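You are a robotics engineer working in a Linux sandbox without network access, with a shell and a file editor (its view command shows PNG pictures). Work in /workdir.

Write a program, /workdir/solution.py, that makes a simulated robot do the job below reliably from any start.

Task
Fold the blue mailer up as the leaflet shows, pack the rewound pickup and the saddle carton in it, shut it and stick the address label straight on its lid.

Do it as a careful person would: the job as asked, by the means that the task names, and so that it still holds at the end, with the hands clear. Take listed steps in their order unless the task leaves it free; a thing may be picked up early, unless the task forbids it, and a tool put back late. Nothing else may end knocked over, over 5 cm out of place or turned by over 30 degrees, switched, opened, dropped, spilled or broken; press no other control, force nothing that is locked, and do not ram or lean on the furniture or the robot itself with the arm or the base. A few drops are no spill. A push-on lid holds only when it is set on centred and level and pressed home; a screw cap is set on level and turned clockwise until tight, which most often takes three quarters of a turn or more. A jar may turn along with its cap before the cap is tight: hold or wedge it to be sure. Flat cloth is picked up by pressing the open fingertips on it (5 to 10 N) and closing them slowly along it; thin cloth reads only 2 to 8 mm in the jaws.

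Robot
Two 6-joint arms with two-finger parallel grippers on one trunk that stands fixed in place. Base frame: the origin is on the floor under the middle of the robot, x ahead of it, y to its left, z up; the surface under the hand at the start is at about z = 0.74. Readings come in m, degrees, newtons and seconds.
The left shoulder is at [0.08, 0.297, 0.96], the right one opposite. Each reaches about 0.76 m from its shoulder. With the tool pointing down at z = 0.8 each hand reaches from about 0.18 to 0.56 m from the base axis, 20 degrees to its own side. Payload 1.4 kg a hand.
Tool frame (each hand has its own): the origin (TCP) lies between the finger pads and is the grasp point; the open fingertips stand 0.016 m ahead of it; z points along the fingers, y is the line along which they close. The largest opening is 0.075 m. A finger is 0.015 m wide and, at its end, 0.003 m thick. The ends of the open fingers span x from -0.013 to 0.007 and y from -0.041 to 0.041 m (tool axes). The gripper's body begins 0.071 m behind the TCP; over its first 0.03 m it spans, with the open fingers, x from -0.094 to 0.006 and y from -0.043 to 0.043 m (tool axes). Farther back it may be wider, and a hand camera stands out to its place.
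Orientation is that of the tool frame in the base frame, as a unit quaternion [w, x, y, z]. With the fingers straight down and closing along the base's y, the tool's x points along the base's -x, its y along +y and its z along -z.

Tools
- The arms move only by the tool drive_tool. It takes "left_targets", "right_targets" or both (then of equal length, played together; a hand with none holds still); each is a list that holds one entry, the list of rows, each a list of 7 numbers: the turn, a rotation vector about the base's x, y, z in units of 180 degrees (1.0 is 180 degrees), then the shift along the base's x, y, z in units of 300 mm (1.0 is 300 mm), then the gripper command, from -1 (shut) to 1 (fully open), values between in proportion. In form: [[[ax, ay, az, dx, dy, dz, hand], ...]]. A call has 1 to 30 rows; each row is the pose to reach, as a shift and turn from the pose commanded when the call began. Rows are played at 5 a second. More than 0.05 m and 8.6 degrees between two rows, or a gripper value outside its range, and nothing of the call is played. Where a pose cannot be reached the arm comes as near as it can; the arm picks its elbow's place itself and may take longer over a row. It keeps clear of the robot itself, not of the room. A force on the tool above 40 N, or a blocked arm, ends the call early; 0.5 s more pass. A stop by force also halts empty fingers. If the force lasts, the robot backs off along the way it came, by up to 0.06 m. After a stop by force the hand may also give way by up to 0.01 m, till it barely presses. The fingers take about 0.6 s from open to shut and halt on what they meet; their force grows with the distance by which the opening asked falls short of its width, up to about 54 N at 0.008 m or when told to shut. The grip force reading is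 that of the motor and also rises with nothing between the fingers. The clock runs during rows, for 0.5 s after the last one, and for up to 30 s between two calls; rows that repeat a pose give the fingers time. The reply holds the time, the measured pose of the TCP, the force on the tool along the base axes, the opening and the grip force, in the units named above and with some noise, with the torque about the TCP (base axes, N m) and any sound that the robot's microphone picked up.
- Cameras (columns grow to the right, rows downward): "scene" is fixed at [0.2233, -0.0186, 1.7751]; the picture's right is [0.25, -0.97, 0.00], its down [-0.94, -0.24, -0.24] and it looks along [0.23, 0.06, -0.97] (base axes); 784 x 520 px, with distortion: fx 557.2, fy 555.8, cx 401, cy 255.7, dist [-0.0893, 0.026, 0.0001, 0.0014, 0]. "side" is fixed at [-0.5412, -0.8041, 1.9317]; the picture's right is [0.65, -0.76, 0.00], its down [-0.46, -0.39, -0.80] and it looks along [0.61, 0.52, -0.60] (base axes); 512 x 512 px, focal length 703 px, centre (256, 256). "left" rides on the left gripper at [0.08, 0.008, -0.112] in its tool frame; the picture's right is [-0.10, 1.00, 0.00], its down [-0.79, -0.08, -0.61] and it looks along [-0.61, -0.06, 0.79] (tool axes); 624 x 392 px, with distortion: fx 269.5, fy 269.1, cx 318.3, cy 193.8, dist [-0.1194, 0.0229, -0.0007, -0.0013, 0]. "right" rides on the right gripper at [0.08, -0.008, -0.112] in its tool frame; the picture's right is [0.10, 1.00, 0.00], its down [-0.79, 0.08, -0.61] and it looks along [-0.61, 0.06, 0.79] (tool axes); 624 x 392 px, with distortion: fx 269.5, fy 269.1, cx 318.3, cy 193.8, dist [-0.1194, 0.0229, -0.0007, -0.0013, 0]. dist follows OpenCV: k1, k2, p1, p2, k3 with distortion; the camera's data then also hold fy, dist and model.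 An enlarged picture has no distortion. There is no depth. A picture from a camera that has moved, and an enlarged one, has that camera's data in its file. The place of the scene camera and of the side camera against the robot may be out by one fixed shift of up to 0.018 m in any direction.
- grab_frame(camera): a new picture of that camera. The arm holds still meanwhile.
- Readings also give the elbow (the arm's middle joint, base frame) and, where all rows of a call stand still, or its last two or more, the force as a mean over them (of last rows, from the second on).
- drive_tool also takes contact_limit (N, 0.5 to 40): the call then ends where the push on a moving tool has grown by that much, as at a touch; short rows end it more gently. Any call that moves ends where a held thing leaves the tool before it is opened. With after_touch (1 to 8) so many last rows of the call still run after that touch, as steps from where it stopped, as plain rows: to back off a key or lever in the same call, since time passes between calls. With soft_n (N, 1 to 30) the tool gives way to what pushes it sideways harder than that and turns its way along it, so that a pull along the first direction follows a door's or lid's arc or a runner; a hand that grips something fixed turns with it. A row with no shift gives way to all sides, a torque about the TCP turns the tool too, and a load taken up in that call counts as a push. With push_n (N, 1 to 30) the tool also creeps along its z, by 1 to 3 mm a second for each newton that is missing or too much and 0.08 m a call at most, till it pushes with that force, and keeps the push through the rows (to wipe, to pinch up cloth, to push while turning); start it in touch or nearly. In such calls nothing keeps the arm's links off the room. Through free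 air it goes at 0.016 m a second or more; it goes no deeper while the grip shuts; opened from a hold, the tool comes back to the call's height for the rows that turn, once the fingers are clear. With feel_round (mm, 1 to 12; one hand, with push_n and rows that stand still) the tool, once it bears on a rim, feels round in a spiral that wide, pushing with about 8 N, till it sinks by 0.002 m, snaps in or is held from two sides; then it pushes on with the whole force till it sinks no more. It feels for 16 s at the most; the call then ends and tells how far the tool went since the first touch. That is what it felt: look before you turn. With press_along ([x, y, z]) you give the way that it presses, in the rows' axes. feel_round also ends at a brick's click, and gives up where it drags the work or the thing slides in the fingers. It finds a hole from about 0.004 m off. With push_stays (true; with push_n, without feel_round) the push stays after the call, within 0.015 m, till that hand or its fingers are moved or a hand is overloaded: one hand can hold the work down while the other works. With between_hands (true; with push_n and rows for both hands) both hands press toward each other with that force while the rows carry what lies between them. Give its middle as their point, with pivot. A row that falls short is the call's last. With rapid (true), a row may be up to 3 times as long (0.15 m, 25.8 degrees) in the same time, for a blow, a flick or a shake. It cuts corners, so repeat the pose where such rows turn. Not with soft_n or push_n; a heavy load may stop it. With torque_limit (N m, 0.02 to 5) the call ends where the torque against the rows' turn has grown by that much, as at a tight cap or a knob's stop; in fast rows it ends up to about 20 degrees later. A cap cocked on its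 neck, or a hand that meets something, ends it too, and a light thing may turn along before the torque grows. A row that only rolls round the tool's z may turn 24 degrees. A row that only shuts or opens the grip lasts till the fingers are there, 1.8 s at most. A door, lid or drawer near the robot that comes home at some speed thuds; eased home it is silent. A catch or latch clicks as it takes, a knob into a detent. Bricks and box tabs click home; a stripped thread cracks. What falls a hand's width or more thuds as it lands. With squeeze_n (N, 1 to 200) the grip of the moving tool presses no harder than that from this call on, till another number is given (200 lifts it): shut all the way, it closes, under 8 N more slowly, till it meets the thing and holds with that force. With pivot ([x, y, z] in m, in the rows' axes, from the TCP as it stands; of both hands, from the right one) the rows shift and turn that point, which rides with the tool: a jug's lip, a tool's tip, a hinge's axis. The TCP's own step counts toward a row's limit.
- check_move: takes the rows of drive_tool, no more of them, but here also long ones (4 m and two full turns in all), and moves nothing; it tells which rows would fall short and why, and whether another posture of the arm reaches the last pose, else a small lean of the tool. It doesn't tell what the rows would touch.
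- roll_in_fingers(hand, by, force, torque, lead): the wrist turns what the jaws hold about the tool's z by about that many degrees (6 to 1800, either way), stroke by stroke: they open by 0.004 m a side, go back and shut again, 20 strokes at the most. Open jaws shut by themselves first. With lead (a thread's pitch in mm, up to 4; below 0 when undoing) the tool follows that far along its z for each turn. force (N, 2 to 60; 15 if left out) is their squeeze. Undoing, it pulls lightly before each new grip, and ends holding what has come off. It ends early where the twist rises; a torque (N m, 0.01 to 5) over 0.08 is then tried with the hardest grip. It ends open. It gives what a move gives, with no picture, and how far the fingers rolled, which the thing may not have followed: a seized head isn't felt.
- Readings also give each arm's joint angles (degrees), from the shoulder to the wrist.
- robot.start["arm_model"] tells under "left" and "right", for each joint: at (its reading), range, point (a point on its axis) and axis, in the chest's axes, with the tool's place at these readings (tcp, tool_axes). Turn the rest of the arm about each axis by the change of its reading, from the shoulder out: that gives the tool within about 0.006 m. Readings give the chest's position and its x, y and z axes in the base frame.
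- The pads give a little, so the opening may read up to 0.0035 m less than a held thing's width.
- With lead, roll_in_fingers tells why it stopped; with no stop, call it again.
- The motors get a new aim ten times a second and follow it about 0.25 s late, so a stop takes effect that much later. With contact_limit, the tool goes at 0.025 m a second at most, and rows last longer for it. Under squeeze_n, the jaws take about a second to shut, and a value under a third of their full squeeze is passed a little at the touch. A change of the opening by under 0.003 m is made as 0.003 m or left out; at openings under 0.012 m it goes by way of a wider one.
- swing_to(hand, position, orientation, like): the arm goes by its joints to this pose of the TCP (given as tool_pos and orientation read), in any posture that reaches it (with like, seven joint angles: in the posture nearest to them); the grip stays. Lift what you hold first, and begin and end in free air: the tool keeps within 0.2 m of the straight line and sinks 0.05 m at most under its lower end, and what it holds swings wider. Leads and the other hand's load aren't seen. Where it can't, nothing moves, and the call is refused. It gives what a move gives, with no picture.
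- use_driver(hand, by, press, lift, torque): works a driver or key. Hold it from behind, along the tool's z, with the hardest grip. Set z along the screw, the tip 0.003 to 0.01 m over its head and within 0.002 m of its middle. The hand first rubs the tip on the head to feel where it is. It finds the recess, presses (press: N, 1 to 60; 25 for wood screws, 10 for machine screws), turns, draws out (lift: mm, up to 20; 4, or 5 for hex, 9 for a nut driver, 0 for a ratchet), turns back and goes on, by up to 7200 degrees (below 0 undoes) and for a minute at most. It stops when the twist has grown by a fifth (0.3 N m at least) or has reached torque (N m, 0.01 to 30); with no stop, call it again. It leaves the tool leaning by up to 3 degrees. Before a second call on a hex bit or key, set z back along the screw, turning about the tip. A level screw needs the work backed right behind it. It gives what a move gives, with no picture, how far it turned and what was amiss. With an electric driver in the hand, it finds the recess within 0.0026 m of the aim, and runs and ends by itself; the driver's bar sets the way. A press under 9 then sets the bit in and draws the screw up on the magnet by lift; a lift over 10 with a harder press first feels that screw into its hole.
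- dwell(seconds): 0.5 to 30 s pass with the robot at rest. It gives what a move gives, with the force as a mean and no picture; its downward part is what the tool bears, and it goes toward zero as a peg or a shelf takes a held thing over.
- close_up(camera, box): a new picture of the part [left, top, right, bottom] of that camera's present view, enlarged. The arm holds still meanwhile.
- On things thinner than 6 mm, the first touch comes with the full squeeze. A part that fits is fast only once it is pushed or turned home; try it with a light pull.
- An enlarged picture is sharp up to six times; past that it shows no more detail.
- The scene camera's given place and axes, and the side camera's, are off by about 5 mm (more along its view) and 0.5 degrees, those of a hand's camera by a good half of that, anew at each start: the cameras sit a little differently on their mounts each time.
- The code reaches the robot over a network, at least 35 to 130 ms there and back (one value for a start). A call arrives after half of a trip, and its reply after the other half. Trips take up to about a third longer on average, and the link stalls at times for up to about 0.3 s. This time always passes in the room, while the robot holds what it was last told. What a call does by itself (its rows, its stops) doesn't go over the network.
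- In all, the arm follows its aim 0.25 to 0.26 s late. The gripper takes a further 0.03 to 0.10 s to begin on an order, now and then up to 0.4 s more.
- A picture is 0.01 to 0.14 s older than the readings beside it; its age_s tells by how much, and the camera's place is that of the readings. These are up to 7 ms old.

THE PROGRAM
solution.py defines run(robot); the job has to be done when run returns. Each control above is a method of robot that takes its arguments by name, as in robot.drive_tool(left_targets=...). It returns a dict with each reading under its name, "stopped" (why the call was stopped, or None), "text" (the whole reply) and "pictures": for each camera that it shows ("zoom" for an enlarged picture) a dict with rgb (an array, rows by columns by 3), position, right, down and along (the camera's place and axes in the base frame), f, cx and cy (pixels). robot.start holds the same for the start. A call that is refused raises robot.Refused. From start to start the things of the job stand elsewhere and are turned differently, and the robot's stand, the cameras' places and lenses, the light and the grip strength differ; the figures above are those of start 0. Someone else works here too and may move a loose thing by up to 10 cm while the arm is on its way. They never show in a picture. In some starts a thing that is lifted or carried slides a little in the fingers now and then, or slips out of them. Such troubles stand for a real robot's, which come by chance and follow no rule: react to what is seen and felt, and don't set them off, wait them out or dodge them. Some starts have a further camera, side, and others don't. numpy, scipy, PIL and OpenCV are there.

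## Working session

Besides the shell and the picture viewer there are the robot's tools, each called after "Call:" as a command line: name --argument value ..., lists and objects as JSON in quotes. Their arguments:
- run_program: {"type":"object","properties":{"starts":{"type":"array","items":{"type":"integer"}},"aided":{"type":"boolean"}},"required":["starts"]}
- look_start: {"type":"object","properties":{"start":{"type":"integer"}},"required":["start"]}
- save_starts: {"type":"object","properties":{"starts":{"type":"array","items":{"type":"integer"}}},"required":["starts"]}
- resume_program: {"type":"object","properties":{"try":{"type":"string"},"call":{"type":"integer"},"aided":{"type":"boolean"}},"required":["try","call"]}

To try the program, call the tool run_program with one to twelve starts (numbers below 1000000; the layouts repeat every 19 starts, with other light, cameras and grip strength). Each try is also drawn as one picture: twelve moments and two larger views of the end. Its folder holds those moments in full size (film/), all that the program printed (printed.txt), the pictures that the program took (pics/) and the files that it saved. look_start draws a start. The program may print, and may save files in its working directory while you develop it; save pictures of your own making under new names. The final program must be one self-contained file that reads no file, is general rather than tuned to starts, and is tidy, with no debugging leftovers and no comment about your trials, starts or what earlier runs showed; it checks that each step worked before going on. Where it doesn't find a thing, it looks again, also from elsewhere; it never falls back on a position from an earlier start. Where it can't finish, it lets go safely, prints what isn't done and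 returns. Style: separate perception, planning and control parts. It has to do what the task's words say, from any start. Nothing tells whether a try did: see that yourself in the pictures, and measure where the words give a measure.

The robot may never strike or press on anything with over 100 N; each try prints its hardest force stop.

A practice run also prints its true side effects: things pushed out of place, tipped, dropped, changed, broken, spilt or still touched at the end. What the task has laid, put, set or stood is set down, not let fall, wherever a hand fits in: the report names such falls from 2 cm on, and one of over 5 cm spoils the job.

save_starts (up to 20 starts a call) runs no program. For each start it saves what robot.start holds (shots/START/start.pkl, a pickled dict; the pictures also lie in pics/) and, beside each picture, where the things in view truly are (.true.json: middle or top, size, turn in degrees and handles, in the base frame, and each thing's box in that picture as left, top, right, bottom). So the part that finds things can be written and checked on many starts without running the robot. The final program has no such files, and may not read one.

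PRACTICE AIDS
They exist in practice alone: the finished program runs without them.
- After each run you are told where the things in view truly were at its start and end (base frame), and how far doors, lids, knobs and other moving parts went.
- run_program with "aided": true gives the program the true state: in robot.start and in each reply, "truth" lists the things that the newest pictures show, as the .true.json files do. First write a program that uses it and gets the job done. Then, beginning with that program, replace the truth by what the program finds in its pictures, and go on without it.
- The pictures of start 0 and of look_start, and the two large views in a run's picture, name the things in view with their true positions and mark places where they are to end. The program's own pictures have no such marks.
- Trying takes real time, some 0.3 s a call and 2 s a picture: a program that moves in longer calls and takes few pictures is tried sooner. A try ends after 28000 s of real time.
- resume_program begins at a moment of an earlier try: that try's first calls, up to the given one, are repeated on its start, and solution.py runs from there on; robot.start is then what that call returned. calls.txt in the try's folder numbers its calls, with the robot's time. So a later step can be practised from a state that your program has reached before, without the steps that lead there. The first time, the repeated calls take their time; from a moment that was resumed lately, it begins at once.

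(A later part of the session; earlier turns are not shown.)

```bash
cd /workdir; sed -n 330,611p src/70_job.py
```

```text
                print(f"Trying again to {aim}: {setback}.")
                self.let_go()
                self.locate()
        if not done():
            raise Trouble(f"could not {aim}")


# ======================================================================================
# The job: folding, packing and labelling
# ======================================================================================

class Packer(Handler):
    """Picks up the things that are to be packed and sets them down."""

    def spot(self, name, camera, reach=30, yaws=np.arange(-24, 25, 8)):
        """Look for a thing round where it was, and take it as this camera has it; gives whether it was seen."""
        was = self.things[name]
        frame = find_figure(self.rig.look(camera), FIGURES[name], was[:3, 3], reach, yaw_of(was) + yaws)
        if frame is not None:
            self.note(name, frame)
        return frame is not None

    def search(self, name):
        """Find a thing that is not where it was."""
        self.note(name, self.find(name, *((self.things[name][:3, 3], reach, np.arange(0, 180, 8)) for reach in (130, 400))))
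        self.stow(name)

    def stow(self, name):
        """Count a thing as packed if it lies within the box's walls."""
        berth = inverse(self.mailer.frame) @ self.things[name]
        if self.fast and (np.abs(apply(berth, box_corners(SIZES[name]))[:, :2]) < (HALF_WIDTH + 4, HALF_DEPTH + 8)).all():
            self.packed[name] = berth
            del self.room.blocks[name]

    def picks(self, name):
        """The ways in which a thing can be picked up where it lies, once the mailer is out of the way."""
        elsewhere = self.mailer.moved(pose((2000, 0, TABLE)))
        return [way for way in pick_ways(name, self.things[name]) if best_way(self.rig.arms, self.room, elsewhere, [way])[1]]

    def holds(self, hand, name):
        return abs(self.rig.opening(hand) + 1 - SIZES[name][1]) < 3.5

    def fetch(self, way):
        """Grip a thing where the hand's camera sees it and lift it; gives its pose in the hand."""
        hand, (name, was, pitch, roll, _) = way.hand, way.details
        above = way.strokes(self.mailer)[0][0]
        self.park(OTHER[hand])
        self.unpin(hand)
        self.go(hand, above.pose, above.opening)
        if self.spot(name, hand) and np.linalg.norm((self.things[name] - was)[:3, 3]) < 15:
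            take, lift, _ = pick_stroke(self.mailer, name, self.things[name], pitch, roll)
            self.play(hand, take, hold=4)
            self.play(hand, lift)
            if self.holds(hand, name):
                return inverse(take[-1].pose) @ self.things[name]
            self.play(hand, take[::-1])
        self.search(name)
        raise Setback(f"the {name} was not where it had been")

    def transfer(self, way):
        """Take a thing to its place."""
        hand, arm, name = way.hand, self.rig.arms[way.hand], way.details[0]
        in_hand, (_, (_, *there), back) = self.fetch(way), way.strokes(self.mailer)
        del self.room.blocks[name]
        arm.load = apply(in_hand, box_corners(np.maximum(np.subtract(SIZES[name], 18), 0), (0, 0, 12))[::2])
        self.go(hand, there[0].pose, there[0].opening)
        arm.load = NO_LOAD
        if not back[0].apart and self.observe(hand):
            there, back = ([stop.at(self.mailer.frame) for stop in stops] for stops in (there, back))
        self.play(hand, there)
        arrived = self.holds(hand, name)
        self.play(hand, back[:1], hold=3)
        self.play(hand, back[1:])
        placed = back[0].pose @ in_hand
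        self.note(name, flat_pose(*placed[:2, 3], yaw_of(placed), TABLE))
        if not arrived:
            self.search(name)
            raise Setback(f"the {name} slipped out of the fingers")
        self.stow(name)

    def better_places(self, name):
        """Places to set a thing aside, if it lies where the work will be."""
        now = max(FAR_ENOUGH - distance_from_work(self.mailer, self.things[name]), 0) / 12
        return [place for place in parking_places(self.rig.arms["left"], self.room, self.mailer, name) if place[1] < now - 2.5]

    def clear_table(self):
        for name in sorted(ITEMS, key=lambda name: distance_from_work(self.mailer, self.things[name])):
            self.achieve(f"set the {name} aside", lambda: not self.better_places(name),
                         lambda: self.transfer(self.choose(transfer_ways(self.picks(name), self.better_places(name)[:40:2]))[0]))

    def pack(self):
        def step(name):
            picks = self.picks(name)
            return lambda mailer: transfer_ways(picks, berths(mailer, name))

        for name in ITEMS:
            self.achieve(f"pack the {name}", lambda: name in self.packed,
                         lambda: self.transfer(self.way_for(*(step(name) for name in ITEMS if name not in self.packed))), 5)


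class Job(Packer):
    """The steps of the leaflet."""

    labelled = False

    def get_ready(self):
        self.survey()
        self.achieve("calibrate", lambda: self.rig.arms["left"].zero_error.any(), self.calibrate, 3)
        self.survey()

    def fold(self, name, least, steps, seconds, together=1):
        """Bend a crease, in the first of some steps' ways, until it is seen to rest at an angle."""
        def step():
            self.perform(self.way_for(*steps, together=together), seconds)
            if self.doubts[name] > 9:
                self.locate()

        self.achieve(f"fold the {name}", lambda: self.mailer.angles[name] > least, step, 5)

    def settled(self, *names):
        """Take some creases to stay as they are, since from now on they are hard to see."""
        self.fast |= {name: self.mailer.angles[name] for name in names}

    def raise_walls(self):
        self.fold("back", 32, (raise_ways, lay_ways), 8, together=2)
        self.achieve("raise the front wall", lambda: self.mailer.angles["front"] > 28 and self.mailer.angles["base"] < 10, self.lay_down, 5)
        self.fold("front", 72, (front_ways, overfold_ways), 15)
        self.fold("back", 70, (overfold_ways,), 15)

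    def lay_down(self):
        if self.mailer.angles["base"] < 10:
            self.perform(self.way_for(tip_ways, lay_ways, together=2))
        ways = lay_ways(self.mailer)
        goal = place_for(self.rig.arms, self.room, ways[0].strokes(self.mailer)[-1][-1].mailer, [front_ways, overfold_ways])
        self.perform(self.carrying(ways, goal) or self.choose(ways)[0])

    def fold_ears(self):
        for _, side, wall in itertools.product(range(2), HANDS, ("back", "front")):
            self.fold(f"{side} {wall} ear", 72, (functools.partial(ear_ways, wall=wall, side=side),), 4)
        self.settled(*EARS["front"], *EARS["back"])

    def roll_sides(self):
        for side in HANDS:
            self.achieve(f"latch the {side} wall", lambda: f"{side} inner" in self.fast, functools.partial(self.roll_side, side))
        self.fast |= {"front": 89.5, "back": 91}

    def roll_side(self, side):
        steps = [functools.partial(ways, side=side) for ways in (stand_ways, roll_ways)]
        self.fold(f"{side} outer", 25, steps, 4)
        self.perform(self.way_for(steps[1]), finish=functools.partial(self.latch, side))

    def latch(self, side, hand, pinch):
        """Pinch a rolled wall so that its tab lies over the slot; then lightly, and slide down it to drag the tab in."""
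        def at(down, opening, force=0.0):
            return Stop(pose(-down * Z) @ pinch.pose, self.mailer, opening, -force * Z, speed=30)

        rig, clicks = self.rig, self.rig.clicks
        for squeeze in (11, 9, 14):
            rig.follow(hand, [at(0, 0)], 5)
            rig.follow(hand, [at(0, 15)], 3)
            rig.follow(hand, [at(0, 0)], 8, squeeze_n=squeeze)
            for force in LATCH_FORCES:
                rig.follow(hand, [at(force / 2.5, 0, force)], 2)
                if rig.clicks > clicks or pinch.pose[2, 3] - rig.tip(hand)[2, 3] > 10:
                    break
            rig.follow(hand, [at(14, 0), at(14, 15), at(0, 15)], squeeze_n=200)
            if rig.clicks > clicks:
                self.fast |= dict.fromkeys(side_parts(side), 90)
                return

    def fold_flaps(self):
        self.fold("tuck", 54, (tuck_ways,), 5)
        self.settled("tuck")
        for side in HANDS:
            self.fold(f"{side} wing", 80, (functools.partial(wing_ways, side=side),), 4)
            self.settled(f"{side} wing")

    def is_shut(self):
        return self.mailer.angles["lid"] > 83

    def look_with(self, ways, others=None):
        """Take a picture from the best of some outlooks and fit the mailer to it; gives the picture."""
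        way, ((stop,), _, _) = self.choose(ways, others)
        if others is None:
            self.make_room(way.hand, [stop])
        self.go(way.hand, stop.pose, 0)
        view = self.rig.look(way.hand)
        self.fit(view, self.mailer)
        return view

    def inspect_lid(self):
        """Look along the lid's hinge, since a lid that is ajar stands out from there; gives the picture."""
        self.fast.pop("lid", None)
        self.doubts["lid"] = 12.0
        view = self.look_with([Way(hand, hand == "right", look_stroke, (0, 0, 40), (SIDE[hand], 0, 1)) for hand in HANDS])
        if self.is_shut():
            self.settled("lid")
        return view

    def shut_lid(self):
        def step():
            if self.mailer.angles["lid"] < 66 and not self.labelled:
                peels = self.peels()
                way = self.way_for(shut_ways, lambda mailer: stick_ways(mailer, peels))
                self.perform(way, 15, lambda *_: self.fast.update(tuck=90))
            else:
                self.perform(self.choose(press_ways(self.mailer, [(0, -30, 0)]))[0])
            self.inspect_lid()

        self.achieve("shut the lid", lambda: "lid" in self.fast, step)

    def label_on_feeder(self):
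        return self.things["feeder"] @ pose(LABEL_ON_FEEDER)

    def peels(self):
        """The ways in which the label can be peeled off the feeder."""
        return [way for way in peel_ways(self.label_on_feeder()) if best_way(self.rig.arms, self.room, self.mailer, [way])[1]]

    def peel(self, grip):
        above = peel_stroke(self.mailer, self.label_on_feeder(), grip)[0][0]
        self.park("left")
        self.go("right", above.pose, above.opening)
        amiss = read_label(self.rig.look("right"), self.label_on_feeder())
        if amiss is None:
            self.note("feeder", self.find("feeder", HAUNTS["feeder"]))
            raise Setback("the label was not where it had been")
        self.note("feeder", self.label_on_feeder() @ amiss @ inverse(pose(LABEL_ON_FEEDER)))
        take, there, back = peel_stroke(self.mailer, self.label_on_feeder(), grip)
        self.play("right", take, hold=4)
        self.play("right", there + back)
        if read_label(self.rig.look("right"), self.label_on_feeder()) is not None:
            raise Setback("the label did not come off the feeder")

    def label_in_hand(self, way):
        """How the label is off its expected place in the right hand's fingers, as the left hand's camera sees it."""
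        as_right_has_it, hanging = self.mailer, hanging_label(way.details[0][0] + LABEL_DROOP, LABEL_HOVER)
        others = swept(self.rig.arms["right"], sum(way.strokes(self.mailer), []))
        view = self.look_with([Way("left", 0, look_stroke, (10, 10, 100), hanging[:3, 2] + Z / 2)], others)
        amiss, self.mailer = read_label(view, self.mailer.frame @ hanging), as_right_has_it
        return np.eye(4) if amiss is None else amiss

    def stick_label(self):
        peels = self.peels()
        way = self.way_for(lambda mailer: stick_ways(mailer, peels))
        self.peel(*way.details)
        self.approach("right", way.strokes(self.mailer)[0])
        self.play("right", way.strokes(self.mailer)[0][:1])
        take, there, back = self.choose([Way("right", 0, stick_stroke, *way.details, self.label_in_hand(way))])[1]
        self.play("right", take + there)
        self.labelled, self.pins["right"] = True, there[-1:] + back
        self.pin("left", best_help(self.rig.arms, self.room, way, there[-1:] + back)[1])
        self.unpin("right")

    def label(self):
        self.achieve("stick the label on", lambda: self.labelled, self.stick_label)
        rows = [(LABEL_ON_LID[0], y, opening) for opening in (0, 38) for y in np.linspace(35, -33, 6)]
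        self.perform(self.choose(press_ways(self.mailer, rows))[0])

    def finish(self):
        """See that the lid stays shut and that the label is on it, and take the hands clear."""
        amiss = read_label(self.inspect_lid(), self.mailer.frame @ pose(LABEL_ON_LID))
        self.shut_lid()
        for hand in HANDS:
            self.park(hand)
        if amiss is None or abs(yaw_of(amiss)) > 6:
            raise Trouble("the label is not straight on the lid")


def run(robot):
    job = Job(robot)
    steps = {"find the things": job.get_ready, "clear the table": job.clear_table, "raise the front and back walls": job.raise_walls,
             "fold the ears in": job.fold_ears, "roll the side walls over": job.roll_sides, "pack": job.pack,
             "fold the tuck and the wings": job.fold_flaps, "shut the lid": job.shut_lid, "stick the label on": job.label,
             "check the parcel": job.finish}
    try:
        for name, step in list(steps.items()):
            step()
            del steps[name]
        print("The mailer is packed, shut and labelled.")
    except (Trouble, robot.Refused) as trouble:
        print(f"Stopped: {trouble}. Not done: {'; '.join(steps)}.")
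        job.let_go()
```

```bash
cd /workdir; cat src/60_control.py src/20_things.py
```

```text
# ======================================================================================
# Control
# ======================================================================================

HARDEST_PUSH = 8.5


class Rig:
    """Drives the arms along true fingertip poses and takes calibrated pictures."""

    def __init__(self, robot):
        self.robot = robot
        self.reply = start = robot.start
        self.arms = {hand: Arm(hand, start["arm_model"][hand], start["chest position"]) for hand in HANDS}
        self.calibration = Calibration(self.arms)
        self.lenses = {name: View(picture) for name, picture in start["pictures"].items()}
        self.mounts = {hand: inverse(self.read_tip(hand)) @ self.lenses[hand].given for hand in HANDS}
        self.command = {hand: self.read_tip(hand) for hand in HANDS}
        self.grip = dict.fromkeys(HANDS, FULL_OPENING)
        self.unsure = set()
        self.clicks = 0

    def read_tip(self, hand):
        w, x, y, z = self.reply[f"{hand}_orientation"]
        axes = Rotation.from_quat([x, y, z, w]).as_matrix()
        return pose(1000 * np.array(self.reply[f"{hand}_tool_pos"]), axes) @ TIP_IN_TOOL

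    def motor(self, hand):
        return np.radians(np.array(self.reply[f"{hand}_joint angles"])[REAL_JOINTS])

    def tip(self, hand):
        """Where the fingertips truly are."""
        arm = self.arms[hand]
        return arm.forward(arm.true_joints(arm.solve(self.read_tip(hand))[0]))

    def opening(self, hand):
        return 1000 * self.reply[f"{hand}_opening"]

    def force(self, hand):
        return np.array(self.reply[f"{hand}_wrist_force"])

    def balls(self, hand):
        return self.arms[hand].balls(self.arms[hand].solve(self.tip(hand))[0][None], self.opening(hand))

    def claims(self, hand):
        """The spheres that the other arm has to keep clear of: where this one is, and where it is told to be."""
        arm = self.arms[hand]
        return np.concatenate([self.balls(hand), arm.balls(arm.solve(self.command[hand])[0][None], self.opening(hand))])

    def commanded(self, hand, stop):
        """The pose to command so that the fingertips truly come to a stop's pose and press with its force."""
        arm = self.arms[hand]
        q, slack = arm.solve(stop.pose)
        if slack < -12:
            raise Trouble(f"a pose is out of the {hand} arm's reach")
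        return arm.forward(arm.aim(q, stop.force))

    def follow(self, hand, stops, hold=1, **options):
        """Move a hand through some stops and keep it at the last for some rows; gives False if the robot cut the move short."""
        poses = np.array([self.command[hand]] + [self.commanded(hand, stop) for stop in stops])
        grips = np.array([self.grip[hand]] + [stop.opening for stop in stops])
        steps = np.array([stop.speed for stop in stops]) / 5
        durations = [np.linalg.norm(np.diff(poses[:, :3, 3], axis=0), axis=1) / np.minimum(steps, 42),
                     np.linalg.norm(turn_between(poses[:-1], poses[1:]), axis=1) / np.minimum(steps * 0.6, 7.5),
                     np.abs(np.diff(grips)) / (2 * steps)]
        clock = np.r_[0, np.cumsum(1e-6 + np.max(durations, 0))]
        times = np.r_[np.linspace(0, clock[-1], int(np.ceil(clock[-1])) + 1)[1:], [clock[-1]] * hold]
        places = np.interp(times, clock, np.arange(len(clock)))
        legs = np.minimum(places.astype(int), len(stops) - 1)
        rows = [(blend(*poses[leg:leg + 2], place - leg), grip) for leg, place, grip in zip(legs, places, np.interp(times, clock, grips))]
        nudges = 0
        while rows:
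            played, why = self.send(hand, rows[:30], **options)
            rows = rows[played:]
            if "out of reach" in why and nudges < 6:
                nudges, away = nudges + 1, self.arms[hand].mirror * Y if "other arm" in why else X
                rows = [(pose((3 + nudges) * max(1 - i / 10, 0) * away) @ tip, grip) for i, (tip, grip) in enumerate(rows)]
            elif why and "left the tool" not in why:
                return False
            if why:
                rows = self.lead_in(hand, *rows[0]) + rows[1:]
        return True

    def push(self, hand, stops, holding=None):
        """Follow stops that press on the card; where the fingers lag, press harder until they get there.

        If the other hand holds the card at a stop, it takes up the push, and the stops go along as far as it gives."""
        def given(stop):
            return self.tip(other) @ inverse(held) @ stop.pose if holding else stop.pose

        arm, other, more = self.arms[hand], OTHER[hand], 0.0
        held = self.tip(other)
        for stop in stops:
            way, q = unit(stop.force if stop.toward is None else stop.toward), arm.solve(stop.pose)[0]
            give, planned = (arm.forward(q + arm.lead(q, way)) - stop.pose)[:3, 3] @ way, stop.force @ way
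            for _ in range(4):
                more = np.clip(more, -planned, HARDEST_PUSH - planned)
                if holding:
                    self.follow(other, [Stop(holding.pose, stop.mailer, 0, holding.force - stop.force * (1, 1, 0), speed=150)], hold=0)
                self.follow(hand, [Stop(given(stop), stop.mailer, stop.opening, stop.force + more * way, speed=stop.speed)], hold=0)
                lag, hardest = (given(stop) - self.tip(hand))[:3, 3] @ way, planned + more > HARDEST_PUSH - 0.1
                more += 0.9 * lag / give
                if lag < 3 or hardest:
                    break

    def lead_in(self, hand, tip, grip):
        """Rows from the present command to another that is near."""
        return [(blend(self.command[hand], tip, share), grip) for share in (0.25, 0.5, 0.75, 1)]

    def send(self, hand, rows, **options):
        """Play (pose, opening) rows; gives how many were played and, if not all, why."""
        before = self.command[hand]
        start, tools = before @ inverse(TIP_IN_TOOL), np.array([tip for tip, _ in rows]) @ inverse(TIP_IN_TOOL)
        targets = np.c_[turn_between(start, tools) / 180, (tools - start)[:, :3, 3] / 300, [2 * grip / FULL_OPENING - 1 for _, grip in rows]]
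        self.reply = self.robot.drive_tool(**{f"{hand}_targets": [targets.tolist()]}, **options)
        self.clicks += "click" in self.reply["text"]
        short = re.search(r"out of reach.*?row (\d+)(.*?)(?:short by ([\d.]+) m|$)", self.reply["text"], re.M)
        why = self.reply["stopped"] or (short[0] if short else "")
        row = re.search(r"row (\d+)", why)
        last = min(int(row[1]), len(rows)) - 1 if row else len(rows) - 1
        self.command[hand], self.grip[hand] = rows[last]
        if self.reply["stopped"]:
            self.take_readings(renew=OTHER[hand] if "left the tool" in why else None)
        elif short:
            before = rows[last - 1][0] if last else before
            step = np.linalg.norm((self.command[hand] - before)[:3, 3]) + 1e-6
            self.command[hand] = blend(self.command[hand], before, min(1000 * float(short[3] or 0) / step, 1))
            self.unsure.add(hand)
        return last + (not why), why

    def take_readings(self, renew):
        """After a stop both arms are told to stay where they are; one of them may have its push renewed."""
        pushing, self.command = self.command, {hand: self.read_tip(hand) for hand in HANDS}
        self.unsure = set(HANDS)
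        if renew and np.linalg.norm((pushing[renew] - self.command[renew])[:3, 3]) > 8:
            self.send(renew, self.lead_in(renew, pushing[renew], self.grip[renew]))

    def settle(self, hand):
        """After a stop or a row that fell short it is not known just where a hand is told to be; in free air, tell it anew."""
        if hand in self.unsure:
            tip = self.read_tip(hand)
            with contextlib.suppress(self.robot.Refused):
                self.reply = self.robot.swing_to(hand=hand, position=self.reply[f"{hand}_tool_pos"], like=self.reply[f"{hand}_joint angles"],
                                                 orientation=self.reply[f"{hand}_orientation"])
            self.command[hand] = tip
            self.unsure.remove(hand)

    def wait(self, seconds):
        self.reply = self.robot.dwell(seconds=seconds)

    def look(self, camera, around=None, radius=None):
        """A picture, enlarged to a ball round a point if one is given."""
        if around is None:
            self.reply = self.reply | self.robot.grab_frame(camera=camera)
            return self.placed(View(self.reply["pictures"][camera]), camera)
        lens = self.lenses[camera]
        frame = self.camera_frame(camera)
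        half = radius * lens.focal[0] / np.linalg.norm(around - frame[:3, 3]) * lens.size / lens.size[1]
        half = np.clip(half, lens.size / 12, lens.size / 2 - 1)
        middle = np.clip(lens.project(around, frame), half, lens.size - half)
        self.reply = self.reply | self.robot.close_up(camera=camera, box=[int(v) for v in (*middle - half, *middle + half)])
        return self.placed(View(self.reply["pictures"]["zoom"]), camera)

    def camera_frame(self, camera):
        mount = small_motion(self.calibration.mounts.get(camera, np.zeros(6)))
        return (self.tip(camera) @ self.mounts[camera] if camera in HANDS else self.lenses[camera].given) @ mount

    def placed(self, view, camera):
        if camera in HANDS:
            arm = self.arms[camera]
            view.hand, view.mount = camera, self.mounts[camera]
            view.motor = arm.solve(self.read_tip(camera))[0]
            view.sag = arm.sag(view.motor)
        view.frame = self.camera_frame(camera)
        view.arms = np.concatenate([np.c_[self.balls(hand)[0], BALL_RADII] for hand in HANDS])
        return view


# ======================================================================================
# Models of the things
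# ======================================================================================

TABLE = 740.0
CARD = 2.6
HALF_WIDTH, HALF_DEPTH, WALL = 83.3, 51.5, 58.0
LID_END = 209.4
FULL_FOLD = 141.0
SIZES = {"pickup": (92, 19, 16), "carton": (72, 44, 17), "feeder": (120, 118, 75), "label": (60, 80, 0)}
ITEMS = ("carton", "pickup")
LID_TOP = 60.5
LABEL_ON_FEEDER, LABEL_ON_LID = (0, -42.7, 75), (22, 1, LID_TOP)
LEAFLET_SLOPE = 58.0


class Panel:
    """A flat piece of the blank: its outline there, and the crease that joins it to its parent."""

    def __init__(self, parent, hinge, outward, outline):
        self.parent = parent
        self.hinge = np.array([*hinge, CARD / 2])
        self.outward = np.array([*outward, 0.0])
        self.axis = np.cross(self.outward, Z)
        self.outline = np.array(outline, float)
        if cv2.contourArea(self.outline.astype(np.float32), oriented=True) < 0:
            self.outline = self.outline[::-1]
        hull = cv2.convexHull(self.outline.astype(np.float32))[:, 0].astype(float)
        along = unit(np.roll(hull, -1, 0) - hull)
        self.normals = np.c_[along[:, 1], -along[:, 0]]
        self.limits = (self.normals * hull).sum(1)
        on_crease = np.abs((self.outline - hinge) @ outward) < 1
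        self.stiffness = 0.021 * np.ptp(self.outline[on_crease] @ self.axis[:2]) if parent else 0.0


def cut_panels():
    def mirrored(half):
        return half + [(-x, y) for x, y in half[::-1] if x > 0.01]

    panels = {
        "base": Panel(None, (0, HALF_DEPTH), (0, -1), rectangle(-HALF_WIDTH, HALF_WIDTH, -HALF_DEPTH, HALF_DEPTH)),
        "front": Panel("base", (0, -HALF_DEPTH), (0, -1),
                       mirrored(arc((0, -109.6), 11, 90, 0, 5) + [(80, -109.6), (80, -HALF_DEPTH)])),
        "back": Panel("base", (0, HALF_DEPTH), (0, 1), rectangle(-80, 80, HALF_DEPTH, 109.4)),
        "lid": Panel("back", (0, 109.4), (0, 1), rectangle(-72.5, 72.5, 109.4, 209.4)),
        "tuck": Panel("lid", (0, 209.4), (0, 1), mirrored([(67.3, 209.4)] + arc((46.3, 240.3), 21, 0, 90, 5))),
    }
    ear = [(80, 55), (123.5, 55), (127.5, 59), (127.5, 92), (102, 106), (80, 107.3)]
    wing = [(72.5, 112.5), (79, 113.5), (86, 116.5), (94.5, 122.3), (103, 130.5), (113, 143.5), (121, 155),
            (121, 185.5), (72.5, 202.5)]
    for name, s in SIDE.items():
        def add(part, parent, hinge_x, outline):
            panels[f"{name} {part}"] = Panel(parent, (s * hinge_x, 0), (s, 0), [(s * x, y) for x, y in outline])
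        add("front ear", "front", 80, [(x, -y) for x, y in ear])
        add("back ear", "back", 80, ear)
        add("outer", "base", HALF_WIDTH, rectangle(HALF_WIDTH, 141.3, -52.9, 52.9))
        add("top", f"{name} outer", 141.3, rectangle(141.3, 148.1, -48.7, 48.7))
        add("inner", f"{name} top", 148.1, [(148.1, -48.4), (204.3, -45.8), (204.3, 45.8), (148.1, 48.4)])
        add("wing", "lid", 72, wing)
    return panels


PANELS = cut_panels()
CREASES = [name for name in PANELS if name != "base"]
EARS = {wall: [f"{side} {wall} ear" for side in SIDE] for wall in ("front", "back")}


class Mailer:
    """The mailer's place on the table and the angle of each crease; the base's angle tips it back over its rear edge."""

    def __init__(self, frame, angles=None):
        self.frame = frame
        self.angles = dict.fromkeys(PANELS, 0.0) | (angles or {})
        self.frames = None

    def folded(self, angles):
        return Mailer(self.frame, self.angles | angles)

    def moved(self, frame):
        return Mailer(frame, self.angles)

    def panel_frames(self):
        """For each panel, the pose that takes its points from the flat blank to the room."""
        if self.frames is None:
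            self.frames = {}
            for name, panel in PANELS.items():
                axes = turn(panel.axis, self.angles[name])
                self.frames[name] = self.frames.get(panel.parent, self.frame) @ pose(panel.hinge - axes @ panel.hinge, axes)
        return self.frames

    def point(self, x, y, z=0.0):
        return apply(self.frame, (x, y, z))

    def top(self):
        frames = self.panel_frames()
        return max((panel.outline @ frames[name][2, :2]).max() + frames[name][2, 3] for name, panel in PANELS.items()) + CARD

    def rise(self, name):
        """How high above the table the underside of a panel's free edge is."""
        panel = PANELS[name]
        edge = panel.outline[np.argmax(panel.outline @ panel.outward[:2])]
        return apply(self.panel_frames()[name], (*edge, 0))[2] - self.frame[2, 3]

    def direction(self, x, y, z=0.0):
        return self.frame[:3, :3] @ (x, y, z)

    def torque(self, name, angle):
        """What it takes, in N mm, to bend a crease from where it rests to this angle."""
        return PANELS[name].stiffness * np.clip(angle - self.angles[name] + 3, 0, angle / 2 + 6)

    def sprung_back(self, angles, held=False):
        """The mailer after creases were bent to these angles and let go: they keep about half."""
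        share = 0.58 if held else 0.52
        return self.folded({name: max(self.angles[name], share * angle - 3) for name, angle in angles.items()})

    def distances(self, points, names=PANELS, within=np.inf):
        """How far each point is from the nearest of these panels; exact up to the given distance."""
        frames = self.panel_frames()
        nearest = np.full(len(points), np.inf, points.dtype)
        for name in names:
            panel, frame = PANELS[name], frames[name].astype(points.dtype)
            above = np.abs(points @ frame[:3, 2] - frame[:3, 3] @ frame[:3, 2] - CARD / 2) - CARD / 2
            near = np.flatnonzero(above < within)
            flat = frame[:3, :2].T @ (points[near] - frame[:3, 3]).T
            beside = (panel.normals.astype(points.dtype) @ flat - panel.limits.astype(points.dtype)[:, None]).max(0)
            nearest[near] = np.minimum(nearest[near], np.hypot(np.maximum(beside, 0), np.maximum(above[near], 0)))
        return nearest


class Block:
    """A box-shaped thing or obstacle; the frame's origin is its middle."""

    def __init__(self, frame, size):
        self.frame, self.size = frame, np.array(size, float)
        self.top = frame[2, 3] + np.abs(frame[2, :3]) @ self.size / 2

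    def distances(self, points):
        frame = self.frame.astype(points.dtype)
        beyond = np.abs(frame[:3, :3].T @ (points - frame[:3, 3]).T) - self.size.astype(points.dtype)[:, None] / 2
        return np.sqrt((np.maximum(beyond, 0) ** 2).sum(0)) + np.minimum(beyond.max(0), 0)


def obstacle(name, frame):
    """The block that a thing fills, from its pose on the table."""
    if name == "leaflet":
        return Block(frame @ pose(axes=turn(X, LEAFLET_SLOPE)) @ pose((0, 151, -60)), (440, 302, 120))
    if name == "feeder":
        return Block(frame @ pose((0, -12, 37.5)), (120, 142, 75))
    return Block(frame @ pose((0, 0, SIZES[name][2] / 2)), SIZES[name])


def spheres_in(name, frame):
    """Spheres (x, y, z, radius) that roughly fill a thing that is to be packed."""
    length, width, height = SIZES[name]
    middles = itertools.product(np.linspace(8 - length / 2, length / 2 - 8, 7), np.linspace(8 - width / 2, width / 2 - 8, 3), [height / 2])
    return np.c_[apply(frame, list(middles)), np.full(21, 12.0)]
```

```bash
cd /workdir; cat runs/101*/printed.txt | cut -c1-220 | head -150
```

```text
from 099_start25/ck_fold_ears.pkl
cost 2.0
WAY right edge_hold_stroke['front',80,(30,-93),42,22,-1,12] (347,-66,-91) 24@-23c4
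[196] seen r d[2,0,0]y-0 front=80 back=71
[197] 4/4 r[31,-59,42] e[1,0,0] F[1,0,0] o2.5 M[-1,0]y0t0 
[198] 1/1 r[32,-60,41] e[2,-1,-1] F[1,-2,11] o2.5 M[-1,0]y-1t0 
WAY left stand_stroke['left',-1] (346,-68,-91) 57@-168c-82 59@-168c-81 61@-168c-81 61@-168c-81
[201] seen l d[-1,1,-2]y0 front=81 back=70
[203] 2/2 l[-190,0,20] e[0,0,2] F[-1,0,1] o0.0 M[1,-3]y-1t8 lo=0/18
[205] 1/8 l[-178,0,48] e[-2,0,-2] F[-1,1,-2] o0.0 M[1,-1]y-1t0 li=8/2 lt=9/12
[206] 2/8 l[-157,0,76] e[0,0,0] F[-2,2,-2] o0.0 M[1,-1]y-1t1 li=8/2 lt=9/10 lo=39/42
[207] 3/8 l[-127,-1,96] e[0,-1,-1] F[-2,1,-1] o0.0 M[1,-1]y-1t0 li=7/2 lt=8/10 lo=60/62
[208] 4/8 l[-95,-4,104] e[0,-4,-1] F[-1,0,0] o0.0 M[1,-1]y-1t0 lt=7/10 lo=79/80
[209] 5/8 l[-59,-4,104] e[2,-4,3] F[-2,-1,1] o0.0 M[1,-1]y-1t0 li=12/2 lt=14/25 lo=93/92
[210] 6/8 l[-42,-4,90] e[3,-4,1] F[-2,0,2] o0.0 M[1,-1]y-1t0 li=13/2 lt=41/50 lo=93/92
[211] 7/8 l[-36,-3,76] e[0,-3,3] F[-1,0,3] o0.0 M[1,-1]y-1t0 li=15/2 lt=59/72 lo=93/92
[212] 8/8 l[-36,-1,59] e[-2,-1,1] F[-2,-2,3] o0.0 M[1,-1]y-1t0 li=35/2 lt=63/90 lo=93/92
[214] 3/3 l[-131,0,91] e[2,0,-2] F[1,1,-1] o0.0 M[1,-1]y-1t0 li=17/2 lt=35/42 lo=52/50
[215] seen l d[2,0,2]y0 front=80 back=70 lo=50 lt=44!35 li=2!17
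CK 215 215
cost inf
l ['left', -1] 13 10=turn
WAY left strokes[] (348,-69,-91)->(380,-100,-90) 24@-156c176 24@-155c177
[219] seen l d[-1,0,0]y-0 front=78 back=72 lo=52 lt=46!35 li=3!17
[220] 4/4 l[-31,-58,42] e[-1,1,0] F[-2,-1,0] o2.5 M[0,1]y-0t0 li=17/3 lt=35/46
[221] 2/2 l[5,-23,44] e[2,4,1] F[-1,-2,1] o2.5 M[5,3]y-0t1 li=17/3 lt=35/46
[222] 4/4 l[-45,-66,79] e[1,1,-1] F[1,1,0] o43.5 M[5,4]y-0t0 li=17/3 lt=35/46
[223] seen l d[3,6,0]y0 front=77 back=72 lo=51 lt=48!35 li=3!17
CK 223 223
WAY right brace_stroke['right',42,-15] (386,-103,-90) 42@-15c165
[225] seen r d[-1,-4,0]y-0 front=79 back=71 lo=51 lt=48!35 li=3!17
[226] 2/2 r[64,6,58] e[1,-2,-1] F[1,-1,4] o50.8 M[1,3]y1t0 li=17/3 lt=35/48
[227] 3/3 r[65,3,48] e[2,-1,-3] F[1,0,13] o20.6 M[1,3]y1t0 li=17/3 lt=35/48 front=88/91 back=81/91
WAY left roll_stroke['left',-1] (382,-102,-90) 62@-157c-73 59@-132c-58 43@-108c-77 40@-90c-90
[229] seen l d[4,4,-1]y0 front=87 back=80 lo=50 lt=48!35 li=3!17
[230] 2/2 l[-125,-1,68] e[-2,-1,0] F[0,-1,2] o19.5 M[-1,-1]y0t0 li=17/3 lt=35/48
[231] 1/9 l[-99,-1,70] e[-1,-1,1] F[-2,-2,1] o30.4 M[-1,-1]y0t0 li=17/3 lt=36/55 lo=70/68
[232] 2/9 l[-76,1,59] e[-3,1,-1] F[-3,1,3] o37.6 M[-1,-1]y0t0 li=20/3 lt=44/68 lo=90/84
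[233] 3/9 l[-74,1,53] e[-1,1,-1] F[-3,1,0] o38.2 M[-1,-1]y0t0 li=25/3 lt=59/80 lo=90/90
[234] 4/9 l[-67,-1,48] e[0,-1,-2] F[-1,-1,0] o45.0 M[-1,-1]y0t0 li=31/3 lt=69/90 lo=90/90
[235] 5/9 l[-63,-3,41] e[-1,-3,-3] F[-5,-4,4] o46.5 M[-1,-1]y0t0 li=42/14 lt=74/90 lo=90/90
[236] 6/9 l[-68,-7,25] e[-5,-7,-10] F[-1,1,2] o44.2 M[-1,-1]y0t0 li=70/32 lt=74/90 lo=90/90
[237] 7/9 l[-73,-6,20] e[-4,-6,-9] F[2,0,2] o31.5 M[0,-1]y0t0 li=81/55 lt=76/90 lo=90/90
[238] 8/9 l[-78,-5,21] e[-3,-5,-7] F[2,2,-1] o18.4 M[0,-1]y0t1 li=93/75 lt=77/90 lo=89/90
[239] 9/9 l[-81,-4,24] e[-1,-4,-4] F[2,-1,-3] o9.2 M[0,0]y-1t2 li=111/90 lt=69/90 lo=90/90
[240] latch l[-81,-5,23] e[-2,-5,-5] F[3,1,0] o8.5 M[0,0]y-1t1 li=111/90 lt=69/90
[241] latch l[-79,-4,25] e[1,-4,-4] F[1,1,-2] o14.9 M[0,0]y-1t1 li=105/90 lt=68/90
[242] latch l[-81,-4,24] e[-1,-4,-4] F[1,1,0] o9.2 M[0,0]y-1t1 li=110/90 lt=70/90
[243] latch l[-81,-6,19] e[-2,-6,-5] F[1,1,8] o9.2 M[0,-1]y-1t0 li=110/90 lt=70/90
[244] latch l[-83,-8,12] e[-3,-8,-10] F[0,1,12] o9.2 M[0,-1]y-1t0 li=108/90 lt=72/90
[245] latch l[-81,-2,23] e[-1,-2,-5] F[-1,-1,-1] o14.9 M[0,-1]y-1t0 li=107/90 lt=72/90
[246] latch l[-81,-3,24] e[-1,-3,-4] F[-1,0,-1] o8.4 M[0,0]y-1t0 li=109/90 lt=72/90
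[247] latch l[-79,-2,24] e[1,-2,-4] F[0,0,0] o15.1 M[0,0]y-1t0 li=104/90 lt=68/90
[248] latch l[-81,-2,25] e[-2,-2,-4] F[1,0,0] o9.2 M[0,0]y-1t0 li=111/90 lt=69/90
[249] latch l[-81,-4,22] e[-2,-4,-3] F[0,0,9] o9.2 M[0,0]y-1t0 li=111/90 lt=69/90
[250] latch l[-83,-8,6] e[-3,-8,-16] F[2,1,9] o9.2 M[0,0]y-1t0 li=107/90 lt=73/90
[251] latch l[-78,-3,21] e[1,-3,-7] F[0,0,-1] o15.0 M[0,-1]y-1t1 li=107/90 lt=66/90
[252] latch l[-81,-4,21] e[-2,-4,-7] F[1,1,0] o8.4 M[-1,-1]y-1t1 li=110/90 lt=70/90
[253] latch l[-79,-3,23] e[0,-3,-6] F[3,1,-2] o15.0 M[-1,-1]y-1t1 li=106/90 lt=67/90
[254] latch l[-82,-3,23] e[-2,-3,-6] F[-1,-1,0] o8.7 M[-1,-1]y-1t1 li=111/90 lt=69/90
[255] latch l[-81,-5,19] e[-2,-5,-5] F[-2,-1,9] o8.5 M[-1,-1]y-1t0 li=110/90 lt=70/90
[256] latch l[-83,-6,18] e[-4,-6,-4] F[-1,-2,13] o8.5 M[-1,-1]y-1t0 li=110/90 lt=70/90
[257] latch l[-79,-2,24] e[0,-2,-5] F[2,1,-2] o14.9 M[-1,-1]y-1t1 li=106/90 lt=67/90
[258] 2/2 l[-81,-2,84] e[-1,-2,-4] F[0,0,-1] o39.6 M[-1,-1]y-1t0 li=66/58 lt=43/50 lo=53/54
[259] seen l d[-1,0,3]y-0 front=89 back=81 lo=52 lt=44?6 li=66
CK 259 259
```

```bash
cd /workdir; grep -h -A3 "brace_stroke" runs/099*/log.txt runs/09[0-8]*/log.txt runs/084*/log.txt 2>/dev/null | grep -E "^\[[0-9]+\] 3/3" | cut -c1-150 | awk '{print $3,$4,$5,$6,$7,$(NF-1),$NF}' | head -50; sed -n 1,143p src/30_arm.py | grep -n -A14 "HAND_BALLS" | head -60
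```

```text
r[72,1,42] e[7,2,-9] F[3,0,12] o20.9 M[-2,-1]y-1t2 back=82/91 front=86/91
r[73,1,37] e[9,1,-14] F[1,2,10] o21.4 M[-1,-2]y-0t3 lt=47/30 li=66/84
r[75,0,37] e[11,0,-14] F[3,2,10] o21.4 M[-1,-3]y0t3 lt=47/31 li=67/82
r[70,0,44] e[6,0,-7] F[2,1,11] o21.1 M[2,0]y0t0 back=79/91 front=83/91
r[74,2,39] e[9,2,-11] F[2,2,10] o20.0 M[1,-1]y0t3 o20.0 M[1,-1]y0t3
r[72,-1,38] e[8,-1,-12] F[2,-2,9] o20.4 M[-2,-11]y4t2 o20.4 M[-2,-11]y4t2
r[74,3,38] e[10,3,-13] F[2,1,10] o20.7 M[4,-1]y0t2 back=80/91 front=92/91
r[70,1,45] e[3,0,-5] F[1,0,12] o21.8 M[2,3]y0t0 front=84/91 back=85/91
r[64,2,48] e[1,-2,-3] F[1,1,12] o20.8 M[2,1]y1t0 front=89/91 back=83/91
r[72,1,44] e[4,1,-6] F[1,-1,11] o21.5 M[0,2]y0t0 back=84/91 front=86/91
r[66,-2,48] e[1,-2,-3] F[1,0,12] o21.1 M[0,0]y-0t0 M[0,0]y-0t0 lt=4/11
r[69,-2,47] e[3,-2,-3] F[1,0,12] o21.1 M[2,-1]y0t0 o21.1 M[2,-1]y0t0
r[69,-1,46] e[3,-1,-4] F[0,-1,13] o20.6 M[1,0]y1t0 lt=48/40 li=66/75
r[69,-1,47] e[3,-1,-4] F[1,0,10] o22.1 M[1,0]y1t0 lt=75/65 lo=90/85
r[70,-1,47] e[3,-1,-4] F[0,-1,12] o20.7 M[-1,-1]y0t0 back=82/91 front=82/91
r[69,1,46] e[5,1,-5] F[1,1,12] o20.4 M[2,0]y0t0 front=84/91 back=84/91
r[68,0,46] e[5,0,-5] F[2,0,10] o20.4 M[1,1]y0t0 back=83/91 front=87/91
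r[71,4,46] e[1,-1,-5] F[1,0,13] o22.1 M[0,2]y1t0 back=82/91 front=88/91
r[69,0,47] e[3,0,-4] F[1,0,13] o20.6 M[0,1]y0t0 li=31/23 lt=1/14
r[70,-1,47] e[4,-1,-4] F[0,0,12] o20.5 M[1,0]y0t0 lt=35/27 lo=47/52
r[70,-1,46] e[4,-1,-4] F[2,-1,13] o20.5 M[2,1]y1t0 li=73/22 lt=35/87
r[70,-2,46] e[4,-2,-5] F[0,1,12] o20.1 M[0,0]y-0t0 back=84/91 front=87/91
r[69,3,46] e[3,-2,-4] F[0,-1,12] o23.2 M[2,0]y1t0 lt=4/25 lo=0/16
r[70,-1,46] e[4,-1,-5] F[1,2,12] o23.2 M[3,0]y0t0 M[3,0]y0t0 back=85/91
r[72,3,45] e[6,2,-6] F[1,0,12] o21.0 M[1,0]y0t0 back=83/91 front=82/91
r[73,1,44] e[7,1,-7] F[2,0,12] o22.0 M[1,-2]y0t0 li=71/95 lt=34/0
r[78,3,39] e[12,2,-12] F[3,0,12] o23.0 M[-2,-4]y1t4 li=65/103 lt=31/70
r[76,3,41] e[10,3,-9] F[2,1,13] o23.8 M[1,1]y-0t3 back=84/91 front=92/91
r[72,-1,46] e[5,-1,-5] F[0,0,11] o20.9 M[0,0]y0t0 li=27/16 front=85/91
r[71,-1,46] e[4,-1,-5] F[0,-1,12] o23.1 M[1,-1]y0t0 o23.1 M[1,-1]y0t0
r[75,-1,44] e[8,-1,-6] F[2,-2,14] o23.7 M[0,0]y0t1 M[0,0]y0t1 back=82/91
r[76,3,44] e[7,2,-7] F[2,2,11] o22.4 M[-1,1]y-0t0 front=84/91 back=82/91
r[80,1,37] e[11,1,-14] F[1,1,10] o22.4 M[-2,-4]y1t3 front=92/91 back=84/91
r[81,1,33] e[12,0,-18] F[1,4,10] o23.2 M[-2,-6]y1t1 front=92/91 back=77/91
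r[83,4,35] e[15,4,-16] F[1,4,10] o21.9 M[-1,-4]y1t5 ro=5/0 back=86/91
r[80,2,37] e[12,2,-13] F[2,-1,11] o21.9 M[1,-1]y-0t2 front=92/91 back=85/91
r[78,1,38] e[10,1,-13] F[0,3,11] o22.4 M[0,-3]y-0t1 front=92/91 back=86/91
r[74,2,44] e[8,1,-7] F[1,1,11] o21.1 M[2,0]y0t0 li=26/22 front=82/91
r[79,1,38] e[13,1,-12] F[4,-1,11] o20.8 M[1,-2]y0t3 li=67/24 front=90/91
r[78,2,39] e[12,2,-12] F[1,0,11] o20.6 M[1,0]y-0t3 M[1,0]y-0t3 lo=51/78
r[73,1,44] e[6,1,-7] F[1,0,11] o21.7 M[0,1]y1t0 front=85/91 back=84/91
r[74,1,42] e[7,0,-9] F[2,0,11] o20.9 M[1,0]y1t1 lt=35/17 li=75/87
r[79,-1,36] e[12,-1,-15] F[1,1,11] o20.5 M[-2,-3]y-0t6 front=90/91 back=86/91
r[69,0,46] e[4,0,-5] F[1,0,13] o21.0 M[1,0]y0t0 M[1,0]y0t0 lt=4/13
r[69,-1,47] e[4,-1,-4] F[1,-2,13] o23.2 M[1,0]y1t0 li=74/36 lt=35/74
r[70,-1,47] e[5,-1,-4] F[1,-1,12] o23.0 M[1,0]y-0t0 li=66/36 lt=30/60
r[70,-1,46] e[6,-1,-5] F[0,-1,14] o23.6 M[1,0]y-0t0 lt=32/54 lo=11/6
r[71,2,46] e[5,2,-4] F[2,0,13] o20.7 M[1,2]y0t0 back=83/91 front=84/91
r[70,-1,46] e[5,-1,-4] F[0,0,13] o20.4 M[1,0]y-0t0 front=86/91 back=84/91
r[70,-1,46] e[4,-1,-5] F[0,0,11] o19.8 M[2,2]y0t0 M[2,2]y0t0 back=84/91
40:HAND_BALLS = np.array(FINGER_BALLS
41-                      + [(x, y, -104, 15) for x in np.linspace(-81, -7, 4) for y in np.linspace(-30, 30, 4)]
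42-                      + [(-44, 0, -z, 32) for z in (135, 160, 181)] + [(-84, 0, -130, 14)]
43-                      + [(x, 0, -139, 8) for x in (0, 20, 40, 60)] + [(87, 0, -138, 22)] + [(*at, 13) for at in NO_LOAD])
44:SPREAD = np.sign(HAND_BALLS[:, 1]) * (np.arange(len(HAND_BALLS)) < len(FINGER_BALLS)) / 2
45-LINKS = ((40, 5), (38, 7), (34, 3), (39, 2), (30, 2))
46:BALL_RADII = np.concatenate([HAND_BALLS[:, 3]] + [np.full(count, radius) for radius, count in LINKS]).astype(np.float32)
47:BALL_BACK = np.r_[-HAND_BALLS[:, 2], np.full(len(BALL_RADII) - len(HAND_BALLS), 200)].astype(np.float32)
48-
49-
50-class Arm:
51-    """Kinematics of one arm. Poses are those of the point between the fingertips."""
52-
53-    def __init__(self, name, model, chest):
54-        self.name = name
55-        self.mirror = -SIDE[name]
56-        points = 1000 * (np.array(model["point"]) + chest)
57-        self.root = np.array([points[0, 0], points[0, 1], points[1, 2]])
58-        self.limits = np.radians(np.array(model["range"])[REAL_JOINTS])
59-        self.limits[2, 1] = min(self.limits[2, 1], MOST_ELBOW)
60-        self.zero_error = np.zeros(6)
61-        self.load = NO_LOAD
--
134:        local = np.r_[HAND_BALLS[:-len(NO_LOAD), :3], self.load] + np.multiply.outer(opening, SPREAD)[..., None] * Y
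135-        centres = [tip[..., None, :3, 3] + local @ np.swapaxes(tip[..., :3, :3], -1, -2)]
136-        ahead = axes[..., 0]
137-        hump = elbow + 58 * np.cross(unit(wrist - elbow), axes[..., 1])
138-        ends = ((shoulder, elbow), (hump, wrist), (wrist, hand), (hand + 40 * ahead, hand + 68 * ahead),
139-                (wrist + 30 * ahead, wrist + 60 * ahead))
140-        for (a, b), (_, count) in zip(ends, LINKS):
141-            share = np.linspace(0, 1, count)[:, None]
142-            centres.append(a[..., None, :] * (1 - share) + b[..., None, :] * share)
143-        return np.concatenate(centres, -2).astype(np.float32)
```

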